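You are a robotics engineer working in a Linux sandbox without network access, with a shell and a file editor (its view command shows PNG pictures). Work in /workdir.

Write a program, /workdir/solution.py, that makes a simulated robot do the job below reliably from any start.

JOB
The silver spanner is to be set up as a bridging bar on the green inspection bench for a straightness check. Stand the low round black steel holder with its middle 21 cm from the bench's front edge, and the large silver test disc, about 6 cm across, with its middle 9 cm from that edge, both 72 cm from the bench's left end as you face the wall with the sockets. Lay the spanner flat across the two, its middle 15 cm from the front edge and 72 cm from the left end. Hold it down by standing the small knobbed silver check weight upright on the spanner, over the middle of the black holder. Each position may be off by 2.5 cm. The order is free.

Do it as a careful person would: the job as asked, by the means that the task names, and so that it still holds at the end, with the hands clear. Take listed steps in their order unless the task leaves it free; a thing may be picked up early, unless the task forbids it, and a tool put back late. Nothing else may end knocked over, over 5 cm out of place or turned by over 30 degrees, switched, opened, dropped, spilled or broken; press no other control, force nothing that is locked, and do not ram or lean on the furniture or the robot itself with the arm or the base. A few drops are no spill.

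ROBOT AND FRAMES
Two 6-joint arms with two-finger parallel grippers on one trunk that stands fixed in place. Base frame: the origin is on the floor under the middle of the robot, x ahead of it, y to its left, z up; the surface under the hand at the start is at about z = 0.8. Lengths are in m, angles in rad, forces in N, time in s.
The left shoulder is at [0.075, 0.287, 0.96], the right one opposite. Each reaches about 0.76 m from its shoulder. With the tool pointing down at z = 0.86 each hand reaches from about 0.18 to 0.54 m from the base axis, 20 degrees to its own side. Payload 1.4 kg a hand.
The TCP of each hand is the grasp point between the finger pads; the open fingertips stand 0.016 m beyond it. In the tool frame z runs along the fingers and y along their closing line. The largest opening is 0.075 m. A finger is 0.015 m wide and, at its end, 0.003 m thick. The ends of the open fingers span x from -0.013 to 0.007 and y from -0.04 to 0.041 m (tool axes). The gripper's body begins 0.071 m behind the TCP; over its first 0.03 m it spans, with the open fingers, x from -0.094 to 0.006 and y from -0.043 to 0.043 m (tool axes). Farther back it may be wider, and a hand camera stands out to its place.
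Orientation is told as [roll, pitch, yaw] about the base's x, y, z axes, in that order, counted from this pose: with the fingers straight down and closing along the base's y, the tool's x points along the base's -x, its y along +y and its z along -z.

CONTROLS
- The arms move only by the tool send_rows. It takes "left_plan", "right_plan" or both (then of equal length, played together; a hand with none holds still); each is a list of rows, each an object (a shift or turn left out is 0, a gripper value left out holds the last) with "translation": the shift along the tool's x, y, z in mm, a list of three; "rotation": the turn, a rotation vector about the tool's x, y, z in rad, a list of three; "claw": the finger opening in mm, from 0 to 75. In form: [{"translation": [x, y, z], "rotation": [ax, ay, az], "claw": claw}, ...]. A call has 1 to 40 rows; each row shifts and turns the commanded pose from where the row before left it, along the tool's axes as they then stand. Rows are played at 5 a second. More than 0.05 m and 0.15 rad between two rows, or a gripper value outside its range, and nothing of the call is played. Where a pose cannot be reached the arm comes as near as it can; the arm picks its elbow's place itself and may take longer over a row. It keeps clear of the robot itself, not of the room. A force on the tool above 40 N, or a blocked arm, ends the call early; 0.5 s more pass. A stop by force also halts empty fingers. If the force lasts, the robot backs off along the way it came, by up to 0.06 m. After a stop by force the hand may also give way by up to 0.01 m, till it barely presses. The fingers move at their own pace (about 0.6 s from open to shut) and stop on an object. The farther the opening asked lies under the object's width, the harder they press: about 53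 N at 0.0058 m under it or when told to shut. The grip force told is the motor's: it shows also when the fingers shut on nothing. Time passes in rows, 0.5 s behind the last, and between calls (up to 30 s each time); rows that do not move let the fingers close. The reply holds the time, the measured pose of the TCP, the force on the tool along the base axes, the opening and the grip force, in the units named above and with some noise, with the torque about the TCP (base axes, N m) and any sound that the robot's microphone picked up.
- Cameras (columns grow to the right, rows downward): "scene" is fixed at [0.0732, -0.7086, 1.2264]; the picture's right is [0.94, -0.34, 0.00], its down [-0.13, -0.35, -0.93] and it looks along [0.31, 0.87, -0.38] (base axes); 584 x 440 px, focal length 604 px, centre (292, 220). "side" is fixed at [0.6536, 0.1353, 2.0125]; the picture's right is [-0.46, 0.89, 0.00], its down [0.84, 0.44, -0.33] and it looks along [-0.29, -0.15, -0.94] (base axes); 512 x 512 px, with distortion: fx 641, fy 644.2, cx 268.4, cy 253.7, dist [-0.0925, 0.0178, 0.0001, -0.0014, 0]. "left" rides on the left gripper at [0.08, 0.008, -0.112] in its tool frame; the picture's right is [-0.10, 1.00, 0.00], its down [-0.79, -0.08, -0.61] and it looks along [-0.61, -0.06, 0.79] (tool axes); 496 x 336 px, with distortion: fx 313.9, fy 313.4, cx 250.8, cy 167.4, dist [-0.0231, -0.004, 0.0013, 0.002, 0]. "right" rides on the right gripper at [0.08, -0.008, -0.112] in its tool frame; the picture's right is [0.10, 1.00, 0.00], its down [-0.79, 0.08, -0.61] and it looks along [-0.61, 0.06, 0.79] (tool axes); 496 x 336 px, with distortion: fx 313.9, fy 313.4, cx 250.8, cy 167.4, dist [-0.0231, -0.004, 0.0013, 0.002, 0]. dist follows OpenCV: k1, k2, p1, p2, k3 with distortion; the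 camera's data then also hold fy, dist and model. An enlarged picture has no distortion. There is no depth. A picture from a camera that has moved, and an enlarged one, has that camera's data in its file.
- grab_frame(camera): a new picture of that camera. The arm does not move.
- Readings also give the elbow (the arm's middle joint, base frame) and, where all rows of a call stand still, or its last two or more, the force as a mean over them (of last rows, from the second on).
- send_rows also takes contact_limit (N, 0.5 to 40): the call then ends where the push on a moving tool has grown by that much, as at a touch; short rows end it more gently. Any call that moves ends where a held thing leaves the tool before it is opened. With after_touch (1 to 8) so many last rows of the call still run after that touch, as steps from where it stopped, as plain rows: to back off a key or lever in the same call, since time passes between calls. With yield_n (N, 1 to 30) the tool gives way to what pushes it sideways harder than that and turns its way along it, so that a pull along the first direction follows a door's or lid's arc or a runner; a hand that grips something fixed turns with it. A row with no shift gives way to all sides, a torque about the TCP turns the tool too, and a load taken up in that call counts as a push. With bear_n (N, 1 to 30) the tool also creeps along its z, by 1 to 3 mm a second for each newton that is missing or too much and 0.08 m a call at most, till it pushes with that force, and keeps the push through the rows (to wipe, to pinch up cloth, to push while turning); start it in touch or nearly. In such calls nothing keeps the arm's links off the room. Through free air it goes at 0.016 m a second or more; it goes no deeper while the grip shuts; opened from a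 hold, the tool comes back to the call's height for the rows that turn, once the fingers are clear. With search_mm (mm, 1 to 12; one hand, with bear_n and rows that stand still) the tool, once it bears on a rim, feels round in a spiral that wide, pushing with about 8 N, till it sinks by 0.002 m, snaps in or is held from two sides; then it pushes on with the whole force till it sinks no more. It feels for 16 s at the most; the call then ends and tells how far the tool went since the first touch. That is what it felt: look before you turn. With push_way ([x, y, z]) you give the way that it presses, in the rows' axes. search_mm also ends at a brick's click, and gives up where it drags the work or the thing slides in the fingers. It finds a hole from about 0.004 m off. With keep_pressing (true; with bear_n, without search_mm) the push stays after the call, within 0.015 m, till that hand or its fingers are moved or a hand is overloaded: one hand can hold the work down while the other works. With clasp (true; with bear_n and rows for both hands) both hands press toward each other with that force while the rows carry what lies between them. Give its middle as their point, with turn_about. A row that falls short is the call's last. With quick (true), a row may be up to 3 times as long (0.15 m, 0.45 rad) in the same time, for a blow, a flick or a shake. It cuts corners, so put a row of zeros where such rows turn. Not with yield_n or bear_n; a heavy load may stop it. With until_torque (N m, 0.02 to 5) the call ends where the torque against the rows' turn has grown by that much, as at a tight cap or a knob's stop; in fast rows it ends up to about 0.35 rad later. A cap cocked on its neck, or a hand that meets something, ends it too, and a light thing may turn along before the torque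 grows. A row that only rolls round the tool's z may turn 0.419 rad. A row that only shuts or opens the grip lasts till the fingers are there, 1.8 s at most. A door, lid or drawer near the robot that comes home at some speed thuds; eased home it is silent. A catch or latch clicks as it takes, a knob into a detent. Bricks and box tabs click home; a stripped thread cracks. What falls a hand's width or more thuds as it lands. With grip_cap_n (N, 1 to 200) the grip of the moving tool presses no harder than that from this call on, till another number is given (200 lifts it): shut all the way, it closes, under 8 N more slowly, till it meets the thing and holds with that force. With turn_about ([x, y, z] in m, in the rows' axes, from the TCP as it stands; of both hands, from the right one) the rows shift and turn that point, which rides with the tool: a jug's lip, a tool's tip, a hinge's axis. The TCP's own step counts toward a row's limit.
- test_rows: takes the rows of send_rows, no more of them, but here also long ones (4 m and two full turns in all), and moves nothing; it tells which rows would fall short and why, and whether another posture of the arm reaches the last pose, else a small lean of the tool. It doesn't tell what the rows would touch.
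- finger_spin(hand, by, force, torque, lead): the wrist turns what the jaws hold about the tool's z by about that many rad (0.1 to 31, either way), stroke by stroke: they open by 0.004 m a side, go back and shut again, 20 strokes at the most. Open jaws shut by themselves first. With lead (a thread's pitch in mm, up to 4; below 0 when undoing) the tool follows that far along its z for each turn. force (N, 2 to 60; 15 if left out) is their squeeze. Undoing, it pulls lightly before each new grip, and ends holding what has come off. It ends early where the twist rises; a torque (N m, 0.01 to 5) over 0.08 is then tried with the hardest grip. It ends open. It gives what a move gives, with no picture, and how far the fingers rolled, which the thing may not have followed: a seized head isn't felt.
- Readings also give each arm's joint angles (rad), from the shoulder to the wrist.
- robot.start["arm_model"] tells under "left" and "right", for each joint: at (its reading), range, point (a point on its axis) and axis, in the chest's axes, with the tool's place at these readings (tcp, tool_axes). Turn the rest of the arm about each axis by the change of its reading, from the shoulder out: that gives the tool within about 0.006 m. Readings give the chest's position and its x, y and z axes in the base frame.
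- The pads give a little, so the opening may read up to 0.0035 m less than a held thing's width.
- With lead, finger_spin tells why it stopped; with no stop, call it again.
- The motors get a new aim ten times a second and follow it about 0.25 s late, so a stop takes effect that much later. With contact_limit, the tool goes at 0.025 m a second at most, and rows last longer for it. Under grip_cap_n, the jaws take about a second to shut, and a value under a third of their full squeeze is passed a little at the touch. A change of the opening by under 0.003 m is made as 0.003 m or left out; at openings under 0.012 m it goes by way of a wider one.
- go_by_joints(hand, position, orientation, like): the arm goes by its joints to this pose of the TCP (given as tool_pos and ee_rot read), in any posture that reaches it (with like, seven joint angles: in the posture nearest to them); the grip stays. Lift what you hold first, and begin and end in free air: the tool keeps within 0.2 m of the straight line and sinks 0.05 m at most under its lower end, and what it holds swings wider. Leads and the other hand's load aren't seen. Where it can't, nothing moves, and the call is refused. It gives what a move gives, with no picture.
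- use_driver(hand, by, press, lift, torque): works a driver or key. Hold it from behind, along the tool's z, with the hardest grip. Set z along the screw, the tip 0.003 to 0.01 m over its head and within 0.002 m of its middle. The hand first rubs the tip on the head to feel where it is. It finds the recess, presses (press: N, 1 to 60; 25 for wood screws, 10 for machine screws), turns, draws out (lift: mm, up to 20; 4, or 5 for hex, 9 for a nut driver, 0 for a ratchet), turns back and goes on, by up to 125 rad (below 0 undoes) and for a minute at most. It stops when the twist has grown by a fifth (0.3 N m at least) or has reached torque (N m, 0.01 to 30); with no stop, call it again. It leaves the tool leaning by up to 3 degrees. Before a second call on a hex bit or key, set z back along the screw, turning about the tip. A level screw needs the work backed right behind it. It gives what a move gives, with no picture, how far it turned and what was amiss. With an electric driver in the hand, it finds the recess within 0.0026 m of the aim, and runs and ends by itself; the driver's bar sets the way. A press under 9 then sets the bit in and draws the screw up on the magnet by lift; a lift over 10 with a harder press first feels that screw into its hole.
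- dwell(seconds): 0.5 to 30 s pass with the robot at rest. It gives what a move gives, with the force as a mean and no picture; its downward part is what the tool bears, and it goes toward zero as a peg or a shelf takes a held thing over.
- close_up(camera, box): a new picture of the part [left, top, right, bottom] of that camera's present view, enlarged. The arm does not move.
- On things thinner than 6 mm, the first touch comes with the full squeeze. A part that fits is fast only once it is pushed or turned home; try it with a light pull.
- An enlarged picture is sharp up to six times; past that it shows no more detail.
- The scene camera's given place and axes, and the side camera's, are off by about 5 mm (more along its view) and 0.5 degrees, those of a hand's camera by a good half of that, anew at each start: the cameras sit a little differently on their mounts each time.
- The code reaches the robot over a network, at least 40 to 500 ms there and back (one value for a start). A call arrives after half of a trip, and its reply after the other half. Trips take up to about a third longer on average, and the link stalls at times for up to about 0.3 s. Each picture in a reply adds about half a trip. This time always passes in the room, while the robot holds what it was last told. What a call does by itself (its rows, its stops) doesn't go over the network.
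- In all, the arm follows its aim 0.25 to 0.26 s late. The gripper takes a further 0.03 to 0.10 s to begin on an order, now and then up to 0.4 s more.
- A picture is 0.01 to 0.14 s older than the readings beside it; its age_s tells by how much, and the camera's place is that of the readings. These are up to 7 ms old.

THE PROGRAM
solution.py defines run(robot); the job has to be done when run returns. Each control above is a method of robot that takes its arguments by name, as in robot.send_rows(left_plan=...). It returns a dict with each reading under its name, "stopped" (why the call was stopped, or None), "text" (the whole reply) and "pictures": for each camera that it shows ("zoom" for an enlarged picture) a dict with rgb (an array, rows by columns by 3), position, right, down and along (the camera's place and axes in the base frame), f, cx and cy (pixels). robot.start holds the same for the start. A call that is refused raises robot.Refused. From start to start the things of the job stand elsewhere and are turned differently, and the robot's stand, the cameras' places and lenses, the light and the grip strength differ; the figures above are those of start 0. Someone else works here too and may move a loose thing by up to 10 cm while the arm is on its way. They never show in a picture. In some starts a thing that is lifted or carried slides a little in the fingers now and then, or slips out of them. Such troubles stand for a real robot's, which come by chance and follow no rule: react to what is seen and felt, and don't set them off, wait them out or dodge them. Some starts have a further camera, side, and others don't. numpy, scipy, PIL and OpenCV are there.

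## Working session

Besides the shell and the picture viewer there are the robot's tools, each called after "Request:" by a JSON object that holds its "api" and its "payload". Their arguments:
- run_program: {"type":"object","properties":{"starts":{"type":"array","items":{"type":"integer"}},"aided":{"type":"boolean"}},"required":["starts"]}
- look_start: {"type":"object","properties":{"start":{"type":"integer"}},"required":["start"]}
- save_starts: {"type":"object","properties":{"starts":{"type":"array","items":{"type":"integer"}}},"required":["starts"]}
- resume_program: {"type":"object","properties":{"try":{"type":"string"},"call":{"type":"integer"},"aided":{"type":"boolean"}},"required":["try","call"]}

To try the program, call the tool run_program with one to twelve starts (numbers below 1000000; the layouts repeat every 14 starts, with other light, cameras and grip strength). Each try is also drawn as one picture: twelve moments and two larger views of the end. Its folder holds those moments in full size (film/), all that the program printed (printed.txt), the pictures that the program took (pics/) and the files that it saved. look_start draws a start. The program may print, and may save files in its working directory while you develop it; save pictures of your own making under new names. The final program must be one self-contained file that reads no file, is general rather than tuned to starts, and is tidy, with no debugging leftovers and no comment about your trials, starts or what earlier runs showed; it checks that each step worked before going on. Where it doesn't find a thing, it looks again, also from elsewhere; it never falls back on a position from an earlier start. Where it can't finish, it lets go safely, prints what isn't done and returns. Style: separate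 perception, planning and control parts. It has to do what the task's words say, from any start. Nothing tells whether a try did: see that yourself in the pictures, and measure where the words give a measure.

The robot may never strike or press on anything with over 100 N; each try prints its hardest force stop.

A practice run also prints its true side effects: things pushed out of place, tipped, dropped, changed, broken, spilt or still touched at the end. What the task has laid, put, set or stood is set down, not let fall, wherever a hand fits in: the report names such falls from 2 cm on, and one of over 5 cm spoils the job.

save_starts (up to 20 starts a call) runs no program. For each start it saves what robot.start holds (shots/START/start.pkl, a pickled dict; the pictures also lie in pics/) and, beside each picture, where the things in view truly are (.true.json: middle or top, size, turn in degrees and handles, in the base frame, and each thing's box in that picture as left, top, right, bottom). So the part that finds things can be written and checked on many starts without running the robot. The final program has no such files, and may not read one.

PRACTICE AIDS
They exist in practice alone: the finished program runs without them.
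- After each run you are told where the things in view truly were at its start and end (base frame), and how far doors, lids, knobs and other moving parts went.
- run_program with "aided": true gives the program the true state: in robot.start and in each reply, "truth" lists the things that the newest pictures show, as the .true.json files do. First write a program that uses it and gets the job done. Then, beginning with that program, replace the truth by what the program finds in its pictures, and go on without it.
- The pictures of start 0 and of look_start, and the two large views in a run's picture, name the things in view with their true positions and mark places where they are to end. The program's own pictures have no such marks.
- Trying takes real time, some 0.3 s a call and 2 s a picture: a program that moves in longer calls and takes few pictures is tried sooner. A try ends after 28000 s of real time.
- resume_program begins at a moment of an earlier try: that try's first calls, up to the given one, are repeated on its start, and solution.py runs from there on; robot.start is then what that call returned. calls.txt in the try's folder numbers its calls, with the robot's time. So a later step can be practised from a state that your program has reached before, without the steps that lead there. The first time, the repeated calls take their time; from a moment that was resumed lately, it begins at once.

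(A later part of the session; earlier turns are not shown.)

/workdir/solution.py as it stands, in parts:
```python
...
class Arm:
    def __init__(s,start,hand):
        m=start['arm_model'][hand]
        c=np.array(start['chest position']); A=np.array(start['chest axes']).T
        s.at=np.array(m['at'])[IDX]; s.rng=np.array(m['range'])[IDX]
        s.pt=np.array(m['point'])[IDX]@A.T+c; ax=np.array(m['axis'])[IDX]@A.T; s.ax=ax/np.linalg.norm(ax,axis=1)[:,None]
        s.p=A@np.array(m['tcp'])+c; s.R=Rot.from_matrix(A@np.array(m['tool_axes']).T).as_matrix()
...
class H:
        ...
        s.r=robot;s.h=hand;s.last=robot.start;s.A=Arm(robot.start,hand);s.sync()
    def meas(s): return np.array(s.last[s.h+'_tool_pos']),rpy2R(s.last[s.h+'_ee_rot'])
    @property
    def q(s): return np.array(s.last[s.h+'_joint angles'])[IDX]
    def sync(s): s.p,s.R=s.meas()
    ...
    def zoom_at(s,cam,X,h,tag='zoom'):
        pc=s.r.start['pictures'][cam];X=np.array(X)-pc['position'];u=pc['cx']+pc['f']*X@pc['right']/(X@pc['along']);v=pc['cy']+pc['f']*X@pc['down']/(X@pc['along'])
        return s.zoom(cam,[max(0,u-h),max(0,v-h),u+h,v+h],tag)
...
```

```bash
cd /workdir; mkdir -p src
cat > src/00_head.py <<'E'
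"""Set up a spanner as a bridging bar on the inspection bench.

The hands' cameras survey the bench. The scratches on its top tie the pictures
together, which calibrates both arms and gives a map. The bench's front edge and
left end fix the places of the holder, the disc, the spanner and the weight.
Each thing is measured again from close by, taken, carried low, set down and
checked.

Parts, in this order: geometry, perception, planning, control, the job.
Lengths are in m and angles in rad.
"""
import itertools
from dataclasses import dataclass, field

import cv2
import numpy as np
from scipy import ndimage, optimize
from scipy.spatial.transform import Rotation

BENCH_Z = 0.8
UP = np.array([0.0, 0.0, 1.0])
HANDS = ("left", "right")
FULL_OPENING = 0.075


E
cat > src/10_geometry.py <<'E'
# ----------------------------------------------------------------------------
# Geometry
# ----------------------------------------------------------------------------

FINGERS_DOWN = np.diag([-1.0, 1.0, -1.0])
MOVING_JOINTS = [0, 1, 3, 4, 5, 6]


def rotation(vector):
    return cv2.Rodrigues(np.asarray(vector, float))[0]


def rotation_vector(matrix):
    sine = 0.5 * np.array([matrix[2, 1] - matrix[1, 2], matrix[0, 2] - matrix[2, 0],
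                           matrix[1, 0] - matrix[0, 1]])
    size = np.linalg.norm(sine)
    angle = np.arctan2(size, 0.5 * (np.trace(matrix) - 1))
    if angle > 3.0:
        return Rotation.from_matrix(matrix).as_rotvec()
    return sine * (angle / size) if size > 1e-12 else sine


def nearest_rotation(columns):
    return Rotation.from_matrix(np.array(columns, float).T).as_matrix()


def tool_axes(yaw, lean):
    """Tool axes with a level closing line; lean swings the fingers from down to ahead."""
    return rotation([0, 0, yaw]) @ rotation([0, -lean, 0]) @ FINGERS_DOWN


def heading(yaw):
    return np.array([np.cos(yaw), np.sin(yaw), 0.0])


def wrapped(angle):
    return (angle + np.pi) % (2 * np.pi) - np.pi


class Pose:
    """A place p and axes R (columns). A twist is a shift and a turn about p, in the outer axes."""

    def __init__(self, p, R=None):
        self.p = np.array(p, float)
        self.R = np.eye(3) if R is None else R

    def __matmul__(self, inner):
        return Pose(self.p + self.R @ inner.p, self.R @ inner.R)

    def inverse(self):
        return Pose(-self.R.T @ self.p, self.R.T)

    def apply(self, points):
        return np.asarray(points) @ self.R.T + self.p

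    def local(self, points):
        return (np.asarray(points) - self.p) @ self.R

    def shifted(self, shift):
        return Pose(self.p + shift, self.R)

    def twisted(self, twist):
        return Pose(self.p + twist[:3], rotation(twist[3:]) @ self.R)

    def twist_to(self, other):
        return np.concatenate([other.p - self.p, rotation_vector(other.R @ self.R.T)])

    @property
    def yaw(self):
        return np.arctan2(self.R[1, 0], self.R[0, 0])

    @property
    def tilt(self):
        return np.arccos(np.clip(self.R[2, 2], -1, 1))


class ArmModel:
    """An arm's kinematics, and a linear model of how its true tool pose differs from the read one.

    The model's terms are joint offsets, sag of the three pitch joints, an offset
    of the tool and an offset of the arm's base.
    """

    TERM_SPREAD = np.concatenate([np.full(6, 0.03), [0.02, 0.03, 0.05], np.full(3, 0.005), np.full(3, 0.06),
                                  [0.005, 0.005, 0.008], np.full(3, 0.01)])

    def __init__(self, start, hand):
        given = start["arm_model"][hand]
        chest = Pose(start["chest position"], nearest_rotation(start["chest axes"]))
        self.home = np.array(given["at"])[MOVING_JOINTS]
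        self.limits = np.array(given["range"])[MOVING_JOINTS].T
        self.points = chest.apply(np.array(given["point"])[MOVING_JOINTS])
        axes = np.array(given["axis"])[MOVING_JOINTS] @ chest.R.T
        self.axes = axes / np.linalg.norm(axes, axis=1, keepdims=True)
        self.tool = chest @ Pose(given["tcp"], nearest_rotation(given["tool_axes"]))
        self.terms = np.zeros(len(self.TERM_SPREAD))
        self.residue = np.zeros(6)

    def chain(self, joints):
        """The read tool pose, the joints' places and the Jacobian."""
        link = Pose(np.zeros(3))
        points, axes = np.empty((6, 3)), np.empty((6, 3))
        for i in range(6):
            points[i], axes[i] = link.p + link.R @ self.points[i], link.R @ self.axes[i]
            turn = rotation(self.axes[i] * (joints[i] - self.home[i]))
            link = link @ Pose(self.points[i] - turn @ self.points[i], turn)
        tool = link @ self.tool
        return tool, points, np.vstack([np.cross(axes, tool.p - points).T, axes.T])

    @staticmethod
    def _basis(tool, points, jacobian):
        basis = np.zeros((6, len(ArmModel.TERM_SPREAD)))
        basis[:, :6] = jacobian
        basis[:, 6:9] = jacobian[:, 1:4] * jacobian[2, 1:4]
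        basis[:3, 9:12] = basis[3:, 12:15] = tool.R
        basis[:3, 15:18] = basis[3:, 18:21] = np.eye(3)
        basis[:3, 18:21] = np.cross(np.eye(3), tool.p - points[1]).T
        return basis

    def error_basis(self, joints):
        """The tool's twist for a unit of each term."""
        return self._basis(*self.chain(joints))

    def error(self, joints):
        return self.error_basis(joints) @ self.terms + self.residue

    def read_pose(self, joints):
        return self.chain(joints)[0]

    def true_pose(self, joints):
        return self.read_pose(joints).twisted(self.error(joints))

    def solve(self, pose, seed, margin=0.04, as_read=False):
        """The joint angles near seed that truly put the tool at pose, or None."""
        joints = np.array(seed, float)
        weights = np.array([1, 1, 1, 0.2, 0.2, 0.2])
        before = np.inf
        for step in range(40):
            tool, points, jacobian = self.chain(joints)
            if not as_read:
                tool = tool.twisted(self._basis(tool, points, jacobian) @ self.terms + self.residue)
            miss = weights * tool.twist_to(pose)
            size = np.linalg.norm(miss)
            if size < 1e-4:
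                return joints
            if step > 6 and size > 0.97 * before:
                break
            before = size
            jacobian = weights[:, None] * jacobian
            change = np.linalg.solve(jacobian.T @ jacobian + 2e-5 * np.eye(6), jacobian.T @ miss)
            joints = joints + change * min(1.0, 0.5 / np.abs(change).max())
            joints = np.clip(joints, self.limits[0] + margin, self.limits[1] - margin)
        return None

    def azimuth(self, point):
        """The direction of a point from the arm's upright axis."""
        return np.arctan2(point[1] - self.points[0, 1], point[0] - self.points[0, 0])


def finger_corners(opening, side):
    """Corners of a convex body round one finger, in the tool frame; side is 1 or -1."""
    inner = opening / 2
    return np.array([[x, side * (inner + out), z]
                     for z, xs, outs in ((0.016, (-0.011, 0.007), (0.0, 0.003)),
                                         (-0.071, (-0.094, 0.007), (0.0, 0.024)))
                     for x in xs for out in outs])


def body_corners(opening):
    half = max(0.043, opening / 2 + 0.024)
    return np.array(list(itertools.product((-0.094, 0.007), (-half, half), (-0.071, -0.101))))


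E
cat > src/20_views.py <<'E'
# ----------------------------------------------------------------------------
# Perception: pictures
# ----------------------------------------------------------------------------

def blurred(image, sigma):
    return cv2.GaussianBlur(image, (0, 0), sigma)


def masked_blur(image, mask, sigma):
    return blurred(image * mask, sigma) / (blurred(mask, sigma) + 1e-5)


def shrunk(mask, pixels):
    return cv2.erode(mask.astype(np.uint8), np.ones((2 * pixels + 1,) * 2, np.uint8)) > 0


def sample(image, pixels):
    """Bilinear samples at pixels [..., 2]; 0 outside the image."""
    flat = pixels.reshape(-1, 2).astype(np.float32)
    count, width = len(flat), 1024
    flat = np.vstack([flat, np.zeros((-count % width, 2), np.float32)])
    values = cv2.remap(image, flat.reshape(-1, width, 2), None, cv2.INTER_LINEAR)
    return values.reshape((-1,) + image.shape[2:])[:count].reshape(pixels.shape[:-1] + image.shape[2:])


class HandCamera:
    """Where a hand's camera sits on its tool, and what grey looks like to it."""

    def __init__(self, start, hand):
        picture = start["pictures"][hand]
        seen_from = Pose(picture["position"], nearest_rotation([picture[k] for k in ("right", "down", "along")]))
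        self.mount = reported_pose(start, hand).inverse() @ seen_from
        self.grey = np.ones(3, np.float32)


def reported_pose(reply, hand):
    turn = Rotation.from_euler("xyz", reply[hand + "_ee_rot"]).as_matrix()
    return Pose(reply[hand + "_tool_pos"], turn @ FINGERS_DOWN)


def reported_joints(reply, hand):
    return np.array(reply[hand + "_joint angles"])[MOVING_JOINTS]


class View:
    """A hand camera's picture without distortion, and the pose of the tool that took it."""

    def __init__(self, picture, hand, camera, arm, reply):
        self.hand, self.camera, self.arm = hand, camera, arm
        self.K = np.array([[picture["f"], 0, picture["cx"] - 0.5],
                           [0, picture.get("fy", picture["f"]), picture["cy"] - 0.5], [0, 0, 1.0]])
        self.rgb = np.ascontiguousarray(picture["rgb"], np.uint8)
        self.inside = np.ones(self.rgb.shape[:2], bool)
        if "dist" in picture:
            maps = cv2.initUndistortRectifyMap(self.K, np.array(picture["dist"], float), None, self.K,
                                               self.rgb.shape[1::-1], cv2.CV_32FC1)
            self.inside = cv2.remap(self.inside.astype(np.uint8), *maps, cv2.INTER_NEAREST) > 0
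            self.rgb = cv2.remap(self.rgb, *maps, cv2.INTER_CUBIC, borderMode=cv2.BORDER_REPLICATE)
        self.read = reported_pose(reply, hand)
        self.basis = arm.error_basis(reported_joints(reply, hand))
        self.opening = reply[hand + "_width"]
        self.residue = np.zeros(6)

    @property
    def tool(self):
        return self.read.twisted(self.basis @ self.arm.terms + self.residue)

    @property
    def eye(self):
        return self.tool @ self.camera.mount

    def project(self, points, eye=None):
        seen = (eye or self.eye).local(points) @ self.K.T
        return seen[..., :2] / np.maximum(seen[..., 2:], 1e-3)

    def on_plane(self, pixels, z=BENCH_Z):
        eye = self.eye
        rays = np.concatenate([pixels, np.ones(pixels.shape[:-1] + (1,))], -1) @ (eye.R @ np.linalg.inv(self.K)).T
        return eye.p + rays * (z - eye.p[2]) / np.minimum(rays[..., 2:], -1e-3)

    def outline_mask(self, bodies, eye):
        """The pixels covered by convex bodies, each given by its corners."""
        mask = np.zeros(self.rgb.shape[:2], np.uint8)
        for corners in bodies:
            pixels = np.clip(self.project(corners, eye), -5000, 5000)
            cv2.fillConvexPoly(mask, cv2.convexHull(np.round(pixels).astype(np.int32)), 1)
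        return mask > 0

    def gripper_mask(self):
        bodies = [finger_corners(self.opening, 1), finger_corners(self.opening, -1), body_corners(self.opening)]
        return self.outline_mask(bodies, self.camera.mount)

    def clear(self, margin=3):
        """The pixels that show the room and not the gripper."""
        return shrunk(self.inside & ~self.gripper_mask(), margin)

    def colours(self, sigma=0.8):
        """Log brightness and greenness (0 for grey things) of each pixel."""
        logs = np.log(blurred(self.rgb.astype(np.float32), sigma) / self.camera.grey + 6)
        return logs.mean(2), logs[..., 1] - 0.5 * (logs[..., 0] + logs[..., 2])

    def bench_mask(self):
        """The pixels with the muted green of the bench."""
        brightness, greenness = self.colours(1.2)
        return (greenness > 0.085) & (greenness < 0.42) & (brightness > 3.5)


def calibrate_camera(camera, views):
    """Find the camera's colour cast and its true place on the tool from the open fingers."""
    stack = np.array([view.rgb for view in views], np.float32)
    grey = np.median(stack.mean(0)[shrunk(views[0].gripper_mask(), 14)], axis=0)
    camera.grey = (grey / grey.mean()).astype(np.float32)
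    stack /= camera.grey
    green = np.percentile(stack[..., 1] - 0.5 * (stack[..., 0] + stack[..., 2]), (50, 65, 80), axis=0).mean(0)
    return green


E
cat > src/25_map.py <<'E'
# ----------------------------------------------------------------------------
# Perception: a map of the bench's scratches calibrates the arms
# ----------------------------------------------------------------------------

class Sheet:
    """The fine texture of the bench top on a level grid of 1 mm; cell (i, j) lies at origin + (i, j) mm."""

    PATCH = 22

    def __init__(self, origin, texture, weight):
        self.origin, self.texture, self.weight = np.array(origin, int), texture, weight
        self._corners = None

    @classmethod
    def of(cls, view, hidden=None, reach=0.52):
        usable = view.clear() & shrunk(view.bench_mask(), 3)
        if hidden is not None:
            usable &= ~hidden
        eye = view.eye
        spots = view.on_plane(np.argwhere(usable[::6, ::6])[:, ::-1] * 6.0)
        spots = spots[np.linalg.norm(spots - eye.p, axis=1) < reach]
        if len(spots) < 20:
            return cls((0, 0), np.zeros((8, 8), np.float32), np.zeros((8, 8), np.float32))
        origin = np.floor(spots[:, :2].min(0) * 1000) - 5
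        rows, columns = (spots[:, :2].max(0) * 1000 - origin + 5).astype(int)
        corner = np.array([origin[0] / 1000, origin[1] / 1000, BENCH_Z]) - eye.p
        warp = view.K @ eye.R.T @ np.column_stack([[0, 0.001, 0], [0.001, 0, 0], corner])
        finest = view.K[0, 0] * 0.001 / np.median(np.linalg.norm(spots - eye.p, axis=1))
        source = np.dstack([view.colours(max(0.3, 0.35 * finest))[0], usable.astype(np.float32)])
        flat = cv2.warpPerspective(source, warp, (int(columns), int(rows)),
                                   flags=cv2.INTER_LINEAR | cv2.WARP_INVERSE_MAP)
        xs, ys = corner[0] + 0.001 * np.arange(rows)[:, None], corner[1] + 0.001 * np.arange(columns)
        distance = np.sqrt(xs ** 2 + ys ** 2 + corner[2] ** 2)
        mask = ((flat[..., 1] > 0.99) & (distance < reach)).astype(np.float32)
        texture = masked_blur(flat[..., 0], mask, 1.0) - masked_blur(flat[..., 0], mask, 3.0)
        weight = mask * (0.3 / np.maximum(distance, 0.25)) ** 3
        return cls(origin, np.clip(texture, -0.025, 0.025) * mask, weight.astype(np.float32))

    @classmethod
    def mosaic(cls, sheets):
        sheets = [sheet for sheet in sheets if sheet.weight.any()]
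        origin = np.min([sheet.origin for sheet in sheets], 0)
        size = np.max([sheet.origin + sheet.texture.shape for sheet in sheets], 0) - origin
        texture, weight = np.zeros(size, np.float32), np.zeros(size, np.float32)
        for sheet in sheets:
            (i, j), (rows, columns) = sheet.origin - origin, sheet.texture.shape
            texture[i:i + rows, j:j + columns] += sheet.texture * sheet.weight
            weight[i:i + rows, j:j + columns] += sheet.weight
        return cls(origin, texture / (weight + 1e-6), weight)

    def window(self, image, centre, half):
        low = centre - self.origin - half
        high = low + 2 * half + 1
        start, end = np.maximum(low, 0), np.minimum(high, image.shape)
        out = np.zeros((2 * half + 1,) * 2, np.float32)
        if (end > start).all():
            out[start[0] - low[0]:end[0] - low[0], start[1] - low[1]:end[1] - low[1]] = \
                image[start[0]:end[0], start[1]:end[1]]
        return out

    def covers(self, cell):
        i, j = cell - self.origin
        return 0 <= i < self.weight.shape[0] and 0 <= j < self.weight.shape[1] and self.weight[i, j] > 0

    def corners(self):
        """Well spread cells round which the texture fixes both directions."""
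        if self._corners is None:
            allowed = cv2.blur((self.weight > 0).astype(np.float32), (2 * self.PATCH,) * 2,
                               borderType=cv2.BORDER_CONSTANT) > 0.65
            found = cv2.goodFeaturesToTrack(blurred(self.texture, 0.8), 90, 0.01, 20,
                                            mask=allowed.astype(np.uint8), blockSize=self.PATCH + 8)
            self._corners = [] if found is None else list(found[:, 0, ::-1].astype(int) + self.origin)
        return self._corners

    def match(self, other, radius):
        """Places here and in the other sheet (m) that show the same scratches, and their weights."""
        here, there, weights = [], [], []
        for cell in self.corners():
            if not other.covers(cell):
                continue
            patch = self.window(self.texture, cell, self.PATCH)
            area = other.window(other.texture, cell, self.PATCH + radius)
            scores = cv2.matchTemplate(area, patch, cv2.TM_CCORR_NORMED)
            i, j = np.unravel_index(scores.argmax(), scores.shape)
            if scores[i, j] < 0.38 or min(i, j) < 1 or max(i, j) >= 2 * radius:
                continue
            s = scores[i - 1:i + 2, j - 1:j + 2].astype(float)
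            mixed = (s[0, 2] + s[2, 0] - s[0, 0] - s[2, 2]) / 4
            curve = np.array([[2 * s[1, 1] - s[0, 1] - s[2, 1], mixed], [mixed, 2 * s[1, 1] - s[1, 0] - s[1, 2]]])
            if np.linalg.eigvalsh(curve)[0] < 0.012:
                continue
            peak = np.array([i, j]) - radius + np.linalg.solve(curve, [s[2, 1] - s[0, 1], s[1, 2] - s[1, 0]]) / 2
            here.append(cell)
            there.append(cell + peak)
            weights.append(np.linalg.cholesky(curve).T * 3000 / np.sqrt(1.15 - s[1, 1]))
        if len(here) < 5:
            return None
        here, there = np.array(here, float), np.array(there)
        _, agreeing = cv2.estimateAffine2D(here, there, ransacReprojThreshold=1.2 + 0.07 * radius)
        if agreeing is None or agreeing.sum() < (7 if radius > 12 else 5):
            return None
        keep = agreeing[:, 0] > 0
        lift = lambda cells: np.column_stack([cells[keep] / 1000, np.full(keep.sum(), BENCH_Z)])
        return lift(here), lift(there), np.array(weights)[keep]


@dataclass
class Ties:
    """Pixels of a view that show the same spots as pixels of another view, or as places on the map."""
    view: View
    pixels: np.ndarray
    other: View
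    targets: np.ndarray
    weights: np.ndarray


def spot_motion(view, spots):
    """How the spots where a view's rays meet the bench move with a twist of its tool."""
    rays, arms = spots - view.eye.p, spots - view.tool.p
    along_bench = np.zeros((len(spots), 2, 3))
    along_bench[:, 0, 0] = along_bench[:, 1, 1] = 1
    along_bench[:, :, 2] = -rays[:, :2] / rays[:, 2:]
    return np.concatenate([along_bench, np.cross(arms[:, None], along_bench)], axis=2)


def adjust(views, all_ties, steps=5):
    """Fit the arms' error terms, and a small residue for each view, to the ties."""
    residue_spread = np.array([0.0012] * 3 + [0.005] * 3)
    arms = list(dict.fromkeys(view.arm for view in views))
    count = len(ArmModel.TERM_SPREAD)
    first = count * len(arms)
    columns = {view: np.r_[count * arms.index(view.arm) + np.arange(count), first + 6 * k + np.arange(6)]
               for k, view in enumerate(views)}
    prior = np.r_[np.tile(ArmModel.TERM_SPREAD, len(arms)), np.tile(residue_spread, len(views))] ** -2.0
    for step in range(steps):
        state = np.concatenate([arm.terms for arm in arms] + [view.residue for view in views])
        normal, gradient = np.diag(prior), prior * state
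        for ties in all_ties:
            spots = ties.view.on_plane(ties.pixels)
            targets = ties.other.on_plane(ties.targets) if ties.other else ties.targets
            miss = np.einsum("nij,nj->ni", ties.weights, (spots - targets)[:, :2])
            trust = 1 / np.sqrt(1 + (miss ** 2).sum(1) / (4.0 * 3 ** (steps - 1 - step)))
            sides = [(ties.view, 1)] + ([(ties.other, -1)] if ties.other else [])
            rows = np.concatenate([sign * spot_motion(view, spots) @ np.hstack([view.basis, np.eye(6)])
                                   for view, sign in sides], axis=2)
            rows = (trust[:, None, None] * ties.weights @ rows).reshape(2 * len(spots), -1)
            where = np.concatenate([columns[view] for view, _ in sides])
            np.add.at(normal, np.ix_(where, where), rows.T @ rows)
            np.add.at(gradient, where, rows.T @ (trust[:, None] * miss).ravel())
        state = state - np.linalg.solve(normal, gradient)
        for k, arm in enumerate(arms):
            arm.terms = state[count * k:count * (k + 1)]
        for k, view in enumerate(views):
            view.residue = state[first + 6 * k:first + 6 * (k + 1)]


class BenchMap:
    """Built from the survey's views; later views are placed on it."""

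    def __init__(self, views):
        for radius in (40, 30, 12, 5):
            sheets = [Sheet.of(view) for view in views]
            all_ties = []
            for (view, sheet), (other, other_sheet) in itertools.combinations(zip(views, sheets), 2):
                found = sheet.match(other_sheet, radius)
                if found:
                    all_ties.append(Ties(view, view.project(found[0]), other, other.project(found[1]), found[2]))
            adjust(views, all_ties)
        self.all_ties = all_ties
        self.sheet = Sheet.mosaic([Sheet.of(view) for view in views])

    def place(self, view, hidden=None):
        """Refine the view's pose on the map; tells whether its scratches were recognised."""
        return True


E
cat > tools/dev.py <<'E'
import sys,glob,pickle,types,time
import numpy as np,cv2
np.set_printoptions(suppress=True,linewidth=200,precision=1)
def load():
    m=types.ModuleType('sol');sys.modules['sol']=m
    src=''.join(open(f).read() for f in sorted(glob.glob('/workdir/src/[0-9]*.py')))
    open('/workdir/tmp/built.py','w').write(src)
    exec(compile(src,'/workdir/tmp/built.py','exec'),m.__dict__);return m
S=load()
def read(run):
    d=pickle.load(open(f'/workdir/runs/{run}/log.pkl','rb'));st=d['start']
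    arms={h:S.ArmModel(st,h) for h in S.HANDS};cams={h:S.HandCamera(st,h) for h in S.HANDS}
    V=[];last=st;T={t['name']:t for t in st.get('truth',[])}
    for e in d['log']:
        r=e['reply']
        if 't' in r: last=r
        if 'T' in e: T={**e['T'],**T}
        for k,p in r.get('pictures',{}).items():
            if k in S.HANDS or (k=='zoom' and e.get('cam') in S.HANDS):
                h=e['hand'];v=S.View(p,h,cams[h],arms[h],last);v.tag=e['tag'];v.truth={t['name']:t for t in r.get('truth',[])};V.append(v)
    return st,arms,cams,V,T
def sheet(ims,n,out='/workdir/tmp/a.png',scale=1):
    ims=[cv2.resize(i,None,fx=scale,fy=scale,interpolation=cv2.INTER_AREA) if scale!=1 else i for i in ims]
    H=max(i.shape[0] for i in ims);W=max(i.shape[1] for i in ims);M=np.zeros(((len(ims)+n-1)//n*H,n*W,3),np.uint8)
    for k,i in enumerate(ims): M[k//n*H:k//n*H+i.shape[0],k%n*W:k%n*W+i.shape[1]]=i if i.ndim==3 else i[...,None]
    cv2.imwrite(out,M[:,:,::-1])
E
cat > tmp/t1.py <<'E'
import sys;sys.path.insert(0,'tools')
from dev import *
ref=np.load('tools/map.npz');ims=[]
for run in sys.argv[1:]:
    st,arms,cams,V,T=read(run);sv=[v for v in V if v.tag=='sweep'][:20]
    for h in S.HANDS: S.calibrate_camera(cams[h],[v for v in sv if v.hand==h])
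    t0=time.time();M=S.BenchMap(sv)
    res=np.array([v.residue for v in sv])*np.r_[[1000]*3,[57.3]*3]
    miss=np.concatenate([np.einsum('nij,nj->ni',t.weights,(t.view.on_plane(t.pixels)-t.other.on_plane(t.targets))[:,:2]) for t in M.all_ties])
    print(run,'t %.1f'%(time.time()-t0),'pairs',len(M.all_ties),'ties',len(miss),'miss',np.round(np.median(abs(miss))*1.48,2),'per view',[sum(len(t.pixels) for t in M.all_ties if v in(t.view,t.other)) for v in sv],'res',np.round(np.sqrt((res**2).mean(0)),2).tolist())
    b=T['inspection bench front']['top'];R=S.Sheet(np.round([b[0]*1000-180,b[1]*1000-500]),S.blurred(ref['t'],0.7),ref['ok'].astype(np.float32))
    M.sheet._corners=None;f=R.match(M.sheet,30)
    A,_=cv2.estimateAffine2D(f[0][:,:2]*1000,f[1][:,:2]*1000,ransacReprojThreshold=5);c=np.array([b[0],b[1],1e-3])*1000
    print('   vs ref n',len(f[0]),'shift',A@c-c[:2],'lin*1000',((A[:,:2]-np.eye(2))*1000).ravel(),'rms',np.round((f[0][:,:2]*1000@A[:,:2].T+A[:,2]-f[1][:,:2]*1000).std(),2))
    ims.append(np.clip(128+M.sheet.texture*6000,0,255).astype(np.uint8))
sheet(ims[:2],1)
E
python3 tmp/t1.py 007_start{2,0,3,5,6,7} 006_start1
```

```text
007_start2 t 5.6 pairs 72 ties 1196 miss 0.33 per view [209, 181, 153, 247, 219, 213, 139, 128, 88, 119, 96, 75, 67, 111, 112, 96, 88, 51] res [0.42, 0.56, 0.29, 0.09, 0.1, 0.12]
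   vs ref n 44 shift [-2.6 -9.8] lin*1000 [ -0.3  26.6 -28.4  -2.3] rms 0.51
007_start0 t 5.5 pairs 93 ties 1504 miss 0.32 per view [225, 194, 102, 192, 175, 152, 99, 88, 72, 244, 265, 201, 171, 248, 189, 180, 113, 98] res [0.37, 0.43, 0.38, 0.08, 0.13, 0.11]
   vs ref n 50 shift [-11.2  -1.6] lin*1000 [ -0.1  17.9 -20.4  -2.9] rms 0.53
007_start3 t 5.6 pairs 96 ties 1951 miss 0.29 per view [314, 282, 272, 348, 240, 276, 200, 163, 137, 230, 319, 180, 130, 255, 199, 169, 115, 73] res [0.51, 0.55, 0.33, 0.08, 0.08, 0.13]
   vs ref n 38 shift [16.6 18. ] lin*1000 [ -3.1 -37.2  34.4  -2.5] rms 0.61
007_start5 t 6.0 pairs 106 ties 2329 miss 0.28 per view [322, 317, 282, 353, 268, 307, 197, 182, 102, 324, 339, 312, 229, 318, 228, 264, 202, 112] res [0.41, 0.51, 0.29, 0.08, 0.12, 0.14]
   vs ref n 42 shift [5.8 8.3] lin*1000 [-1.  -9.4  7.3 -3.7] rms 0.51
007_start6 t 5.0 pairs 95 ties 1605 miss 0.34 per view [222, 208, 150, 221, 210, 208, 117, 133, 57, 242, 254, 154, 152, 262, 203, 204, 163, 50] res [0.44, 0.59, 0.5, 0.14, 0.11, 0.15]
   vs ref n 47 shift [21.8  9.1] lin*1000 [ -4.  -15.9  16.4  -3.5] rms 0.2
007_start7 t 4.4 pairs 90 ties 1354 miss 0.34 per view [219, 188, 109, 221, 167, 201, 113, 130, 83, 182, 187, 153, 105, 165, 153, 143, 110, 79] res [0.46, 0.58, 0.36, 0.08, 0.16, 0.15]
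   vs ref n 59 shift [2.5 5.7] lin*1000 [ -2.8 -20.2  16.4  -4.9] rms 0.71
006_start1 t 5.3 pairs 101 ties 1909 miss 0.29 per view [144, 219, 279, 231, 239, 275, 223, 217, 125, 108, 128, 193, 205, 270, 213, 232, 220, 157, 70, 70] res [0.34, 0.51, 0.31, 0.08, 0.13, 0.12]
   vs ref n 52 shift [-4.3  3.1] lin*1000 [ 3.6 -3.9  2.3 -0.3] rms 0.58
```

```bash
cd /workdir; python3 - <<'E'
import re
p='src/25_map.py';s=open(p).read()
s=s.replace("""    for step in range(steps):
        state = np.concatenate([arm.terms for arm in arms] + [view.residue for view in views])
        normal, gradient = np.diag(prior), prior * state
""","""    prior = np.diag(prior)
    for view in views:
        where = columns[view][:count]
        prior[np.ix_(where, where)] += view.basis[:3].T @ view.basis[:3] / 0.015 ** 2
    for step in range(steps):
        state = np.concatenate([arm.terms for arm in arms] + [view.residue for view in views])
        normal, gradient = prior.copy(), prior @ state
""")
open(p,'w').write(s)
p='src/10_geometry.py';s=open(p).read()
s=s.replace("[0.005, 0.005, 0.008], np.full(3, 0.01)])","np.full(3, 0.012), np.full(3, 0.01)])")
open(p,'w').write(s)
E
python3 tmp/t1.py 007_start{2,0,3,5,6,7} 006_start1 | grep ref
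cat > tmp/t2.py <<'E'
import sys;sys.path.insert(0,'tools')
from dev import *
ims=[]
for run in ['007_start2','007_start5']:
    st,arms,cams,V,T=read(run);sv=[v for v in V if v.tag=='sweep'][:20]
    for h in S.HANDS:
        vs=[v for v in sv if v.hand==h];g=S.calibrate_camera(cams[h],vs);print(cams[h].grey*100)
        im=np.mean([v.rgb for v in vs],0).astype(np.uint8);m=vs[0].gripper_mask()
        im[m&~S.shrunk(m,1)]=(255,0,0);ims.append(im)
        ims.append(np.clip(g*5+40,0,255).astype(np.uint8))
        z=[v for v in V if v.tag=='fingers' and v.hand==h][0];im=z.rgb.copy();m=z.gripper_mask();im[m&~S.shrunk(m,1)]=(255,0,0);ims.append(im)
sheet(ims,3)
E
python3 tmp/t2.py
```

```text
   vs ref n 46 shift [-0.2  4. ] lin*1000 [-3.   2.3 -4.  -4.1] rms 0.57
   vs ref n 52 shift [-3.   2.3] lin*1000 [  0.9   9.3 -11.9  -2.9] rms 0.55
   vs ref n 40 shift [ 3.7 -1.5] lin*1000 [ 0.  -3.3 -3.2 -2.5] rms 0.67
   vs ref n 43 shift [3.1 0.5] lin*1000 [-0.4 -2.8  1.6 -2.7] rms 0.46
   vs ref n 48 shift [ 4.4 -1.8] lin*1000 [-5.8 -0.4  0.8 -5. ] rms 0.19
   vs ref n 62 shift [-0.8 -1.3] lin*1000 [-1.8 -4.1  0.4 -4.5] rms 0.75
   vs ref n 55 shift [-1.9 -0.3] lin*1000 [ 3.5  5.9 -7.   0.2] rms 0.66
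[106.1 100.5  93.4]
[109.  100.3  90.7]
[104.3  97.9  97.7]
[101.   98.  100.9]
```

View /workdir/tmp/a.png

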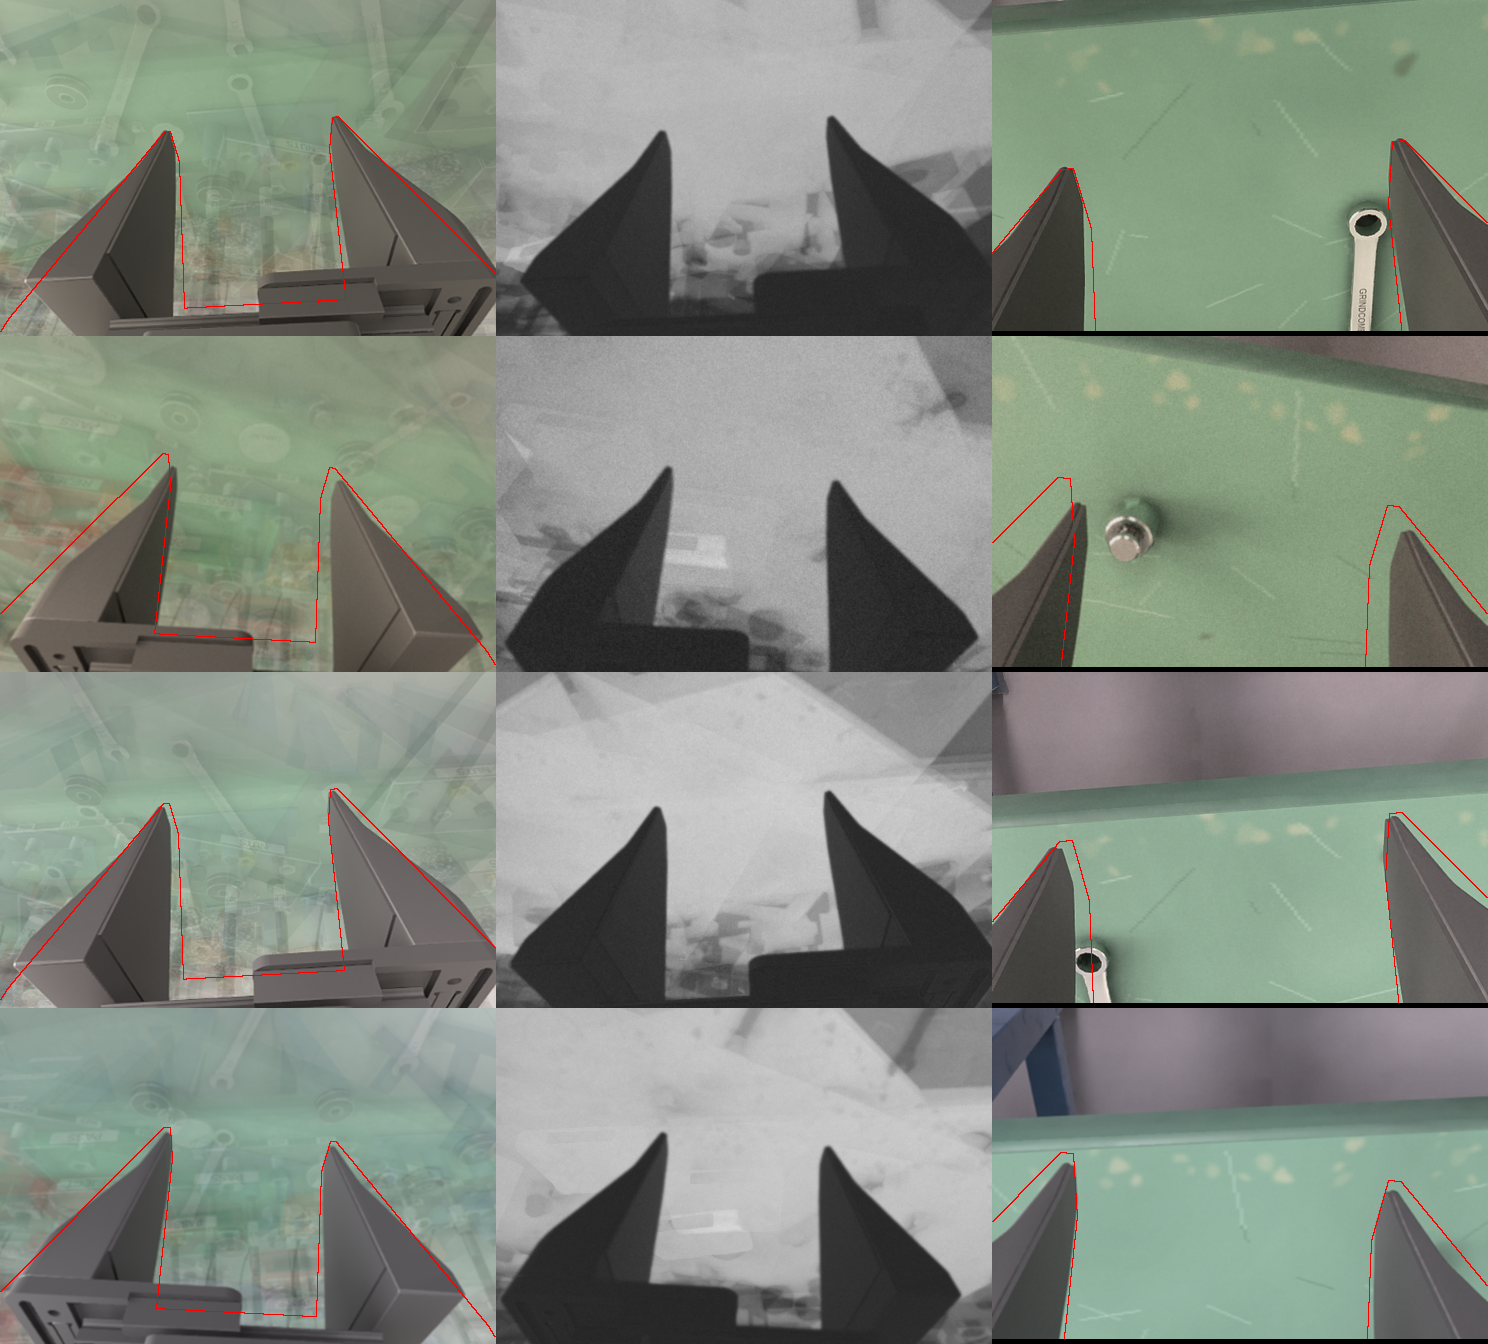

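```bash
cd /workdir; python3 - <<'E'
p='src/20_views.py';s=open(p).read()
i=s.index('def calibrate_camera')
s=s[:i]+'''def fingertip_pixel(green, expected):
    """The top of the finger's outline near the expected pixel, in a picture of greenness."""
    half, scale = 32, 4
    u, v = np.round(expected).astype(int)
    window = blurred(green, 0.6)[v - half:v + half, u - half:u + half]
    window = cv2.resize(window, None, fx=scale, fy=scale, interpolation=cv2.INTER_CUBIC)
    labels, _ = ndimage.label(window < 0.5 * np.median(window[:half * scale]))
    at_foot = labels[-1][labels[-1] > 0]
    if not len(at_foot):
        return None
    rows, columns = np.nonzero(labels == np.bincount(at_foot).argmax())
    if rows.min() == 0:
        return None
    top = np.array([columns[rows < rows.min() + 2 * scale].mean() + 0.5, rows.min()])
    return top / scale - 0.5 + [u - half, v - half]


def calibrate_camera(camera, views):
    """Find the camera's colour cast, and its true place on the tool, from the open fingers."""
    view = views[0]
    stack = np.array([each.rgb for each in views], np.float32)
    grey = np.median(stack.mean(0)[shrunk(view.gripper_mask(), 14)], axis=0)
    camera.grey = (grey / grey.mean()).astype(np.float32)
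    stack /= camera.grey
    green = np.percentile(stack[..., 1] - 0.5 * (stack[..., 0] + stack[..., 2]), (50, 65, 80), axis=0).mean(0)
    tips = np.array([[0.0065, side * (FULL_OPENING / 2 + 0.0012), 0.016] for side in (-1, 1)])
    seen = [fingertip_pixel(green.astype(np.float32), pixel) for pixel in view.project(tips, camera.mount)]
    if any(pixel is None for pixel in seen):
        return False
    fit = optimize.least_squares(lambda shift: (view.project(tips, camera.mount.shifted(shift)) - seen).ravel(),
                                 np.zeros(3), x_scale=0.001)
    if np.abs(fit.fun).max() > 3 or np.linalg.norm(fit.x) > 0.016:
        return False
    camera.mount = camera.mount.shifted(fit.x)
    return True


'''
open(p,'w').write(s)
p='src/10_geometry.py';s=open(p).read()
s=s.replace("itertools.product((-0.094, 0.007), (-half, half), (-0.071, -0.101))","itertools.product((-0.094, 0.017), (-half, half), (-0.069, -0.101))")
open(p,'w').write(s)
E
cat > tmp/t3.py <<'E'
import sys;sys.path.insert(0,'tools')
from dev import *
for h in S.HANDS:
    o=[]
    for s in range(40):
        st=pickle.load(open(f'shots/{s}/start.pkl','rb'));c=S.HandCamera(st,h);m0=c.mount
        v=S.View(st['pictures'][h],h,c,S.ArmModel(st,h),st)
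        if S.calibrate_camera(c,[v]): o.append((c.mount.p-m0.p)*1000)
    o=np.array(o);print(h,len(o),'mean',o.mean(0),'med',np.median(o,0),'sd',o.std(0),'along',(o@m0.R).mean(0),(o@m0.R).std(0))
for run in ['007_start%d'%i for i in (0,2,3,5,6,7)]:
    st,arms,cams,V,T=read(run);sv=[v for v in V if v.tag=='sweep'][:20];out=[]
    for h in S.HANDS:
        m0=cams[h].mount
        for vs in ([v for v in sv if v.hand==h],[v for v in sv if v.hand==h][:4],[v for v in sv if v.hand==h][4:]):
            cams[h].mount=m0;out.append((S.calibrate_camera(cams[h],vs),(cams[h].mount.p-m0.p)*1000))
    print(run,*[str(o[1])+('' if o[0] else 'X') for o in out])
E
python3 tmp/t3.py
```

```text
left 37 mean [-0.5  0.   2.7] med [ 0.1 -0.1  2.9] sd [2.6 1.7 3. ] along [ 0.  -1.2  2.4] [1.8 1.5 3.6]
right 39 mean [-0.8 -0.3  2.8] med [-0.8 -0.2  2.2] sd [2.2 1.6 2.5] along [-0.3 -1.1  2.7] [1.6 1.8 2.9]
007_start0 [2.  1.2 0.7] [2.1 1.3 0.6] [2.  1.2 0.8] [-4.4 -0.8  2.5] [-4.4 -0.8  2.5] [-4.4 -0.8  2.5]
007_start2 [-2.2  0.1  2.1] [-2.1  0.1  2.2] [-2.2  0.   2.2] [ 2.7 -3.7  5.6] [ 2.7 -3.7  5.5] [ 2.6 -3.6  5.7]
007_start3 [-0.7 -0.8  0.7] [-0.7 -0.8  0.5] [-0.7 -0.9  0.7] [-4.  -0.2  5. ] [-4.  -0.2  5. ] [-4.  -0.2  5. ]
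007_start5 [-2.3  1.3  5.2] [-2.3  1.3  5.2] [-2.3  1.3  5.3] [1.4 0.1 1.5] [1.4 0.1 1.5] [1.4 0.1 1.5]
007_start6 [-1.7  2.7  6.4] [-1.8  2.7  6.4] [-1.7  2.7  6.5] [-0.3 -1.1  1.4] [-0.3 -1.1  1.2] [-0.3 -1.1  1.5]
007_start7 [-1.7 -1.4  3. ] [-1.7 -1.4  2.9] [-1.7 -1.4  3. ] [-2.   3.7  5.7] [-2.   3.7  5.7] [-2.   3.7  5.8]
```

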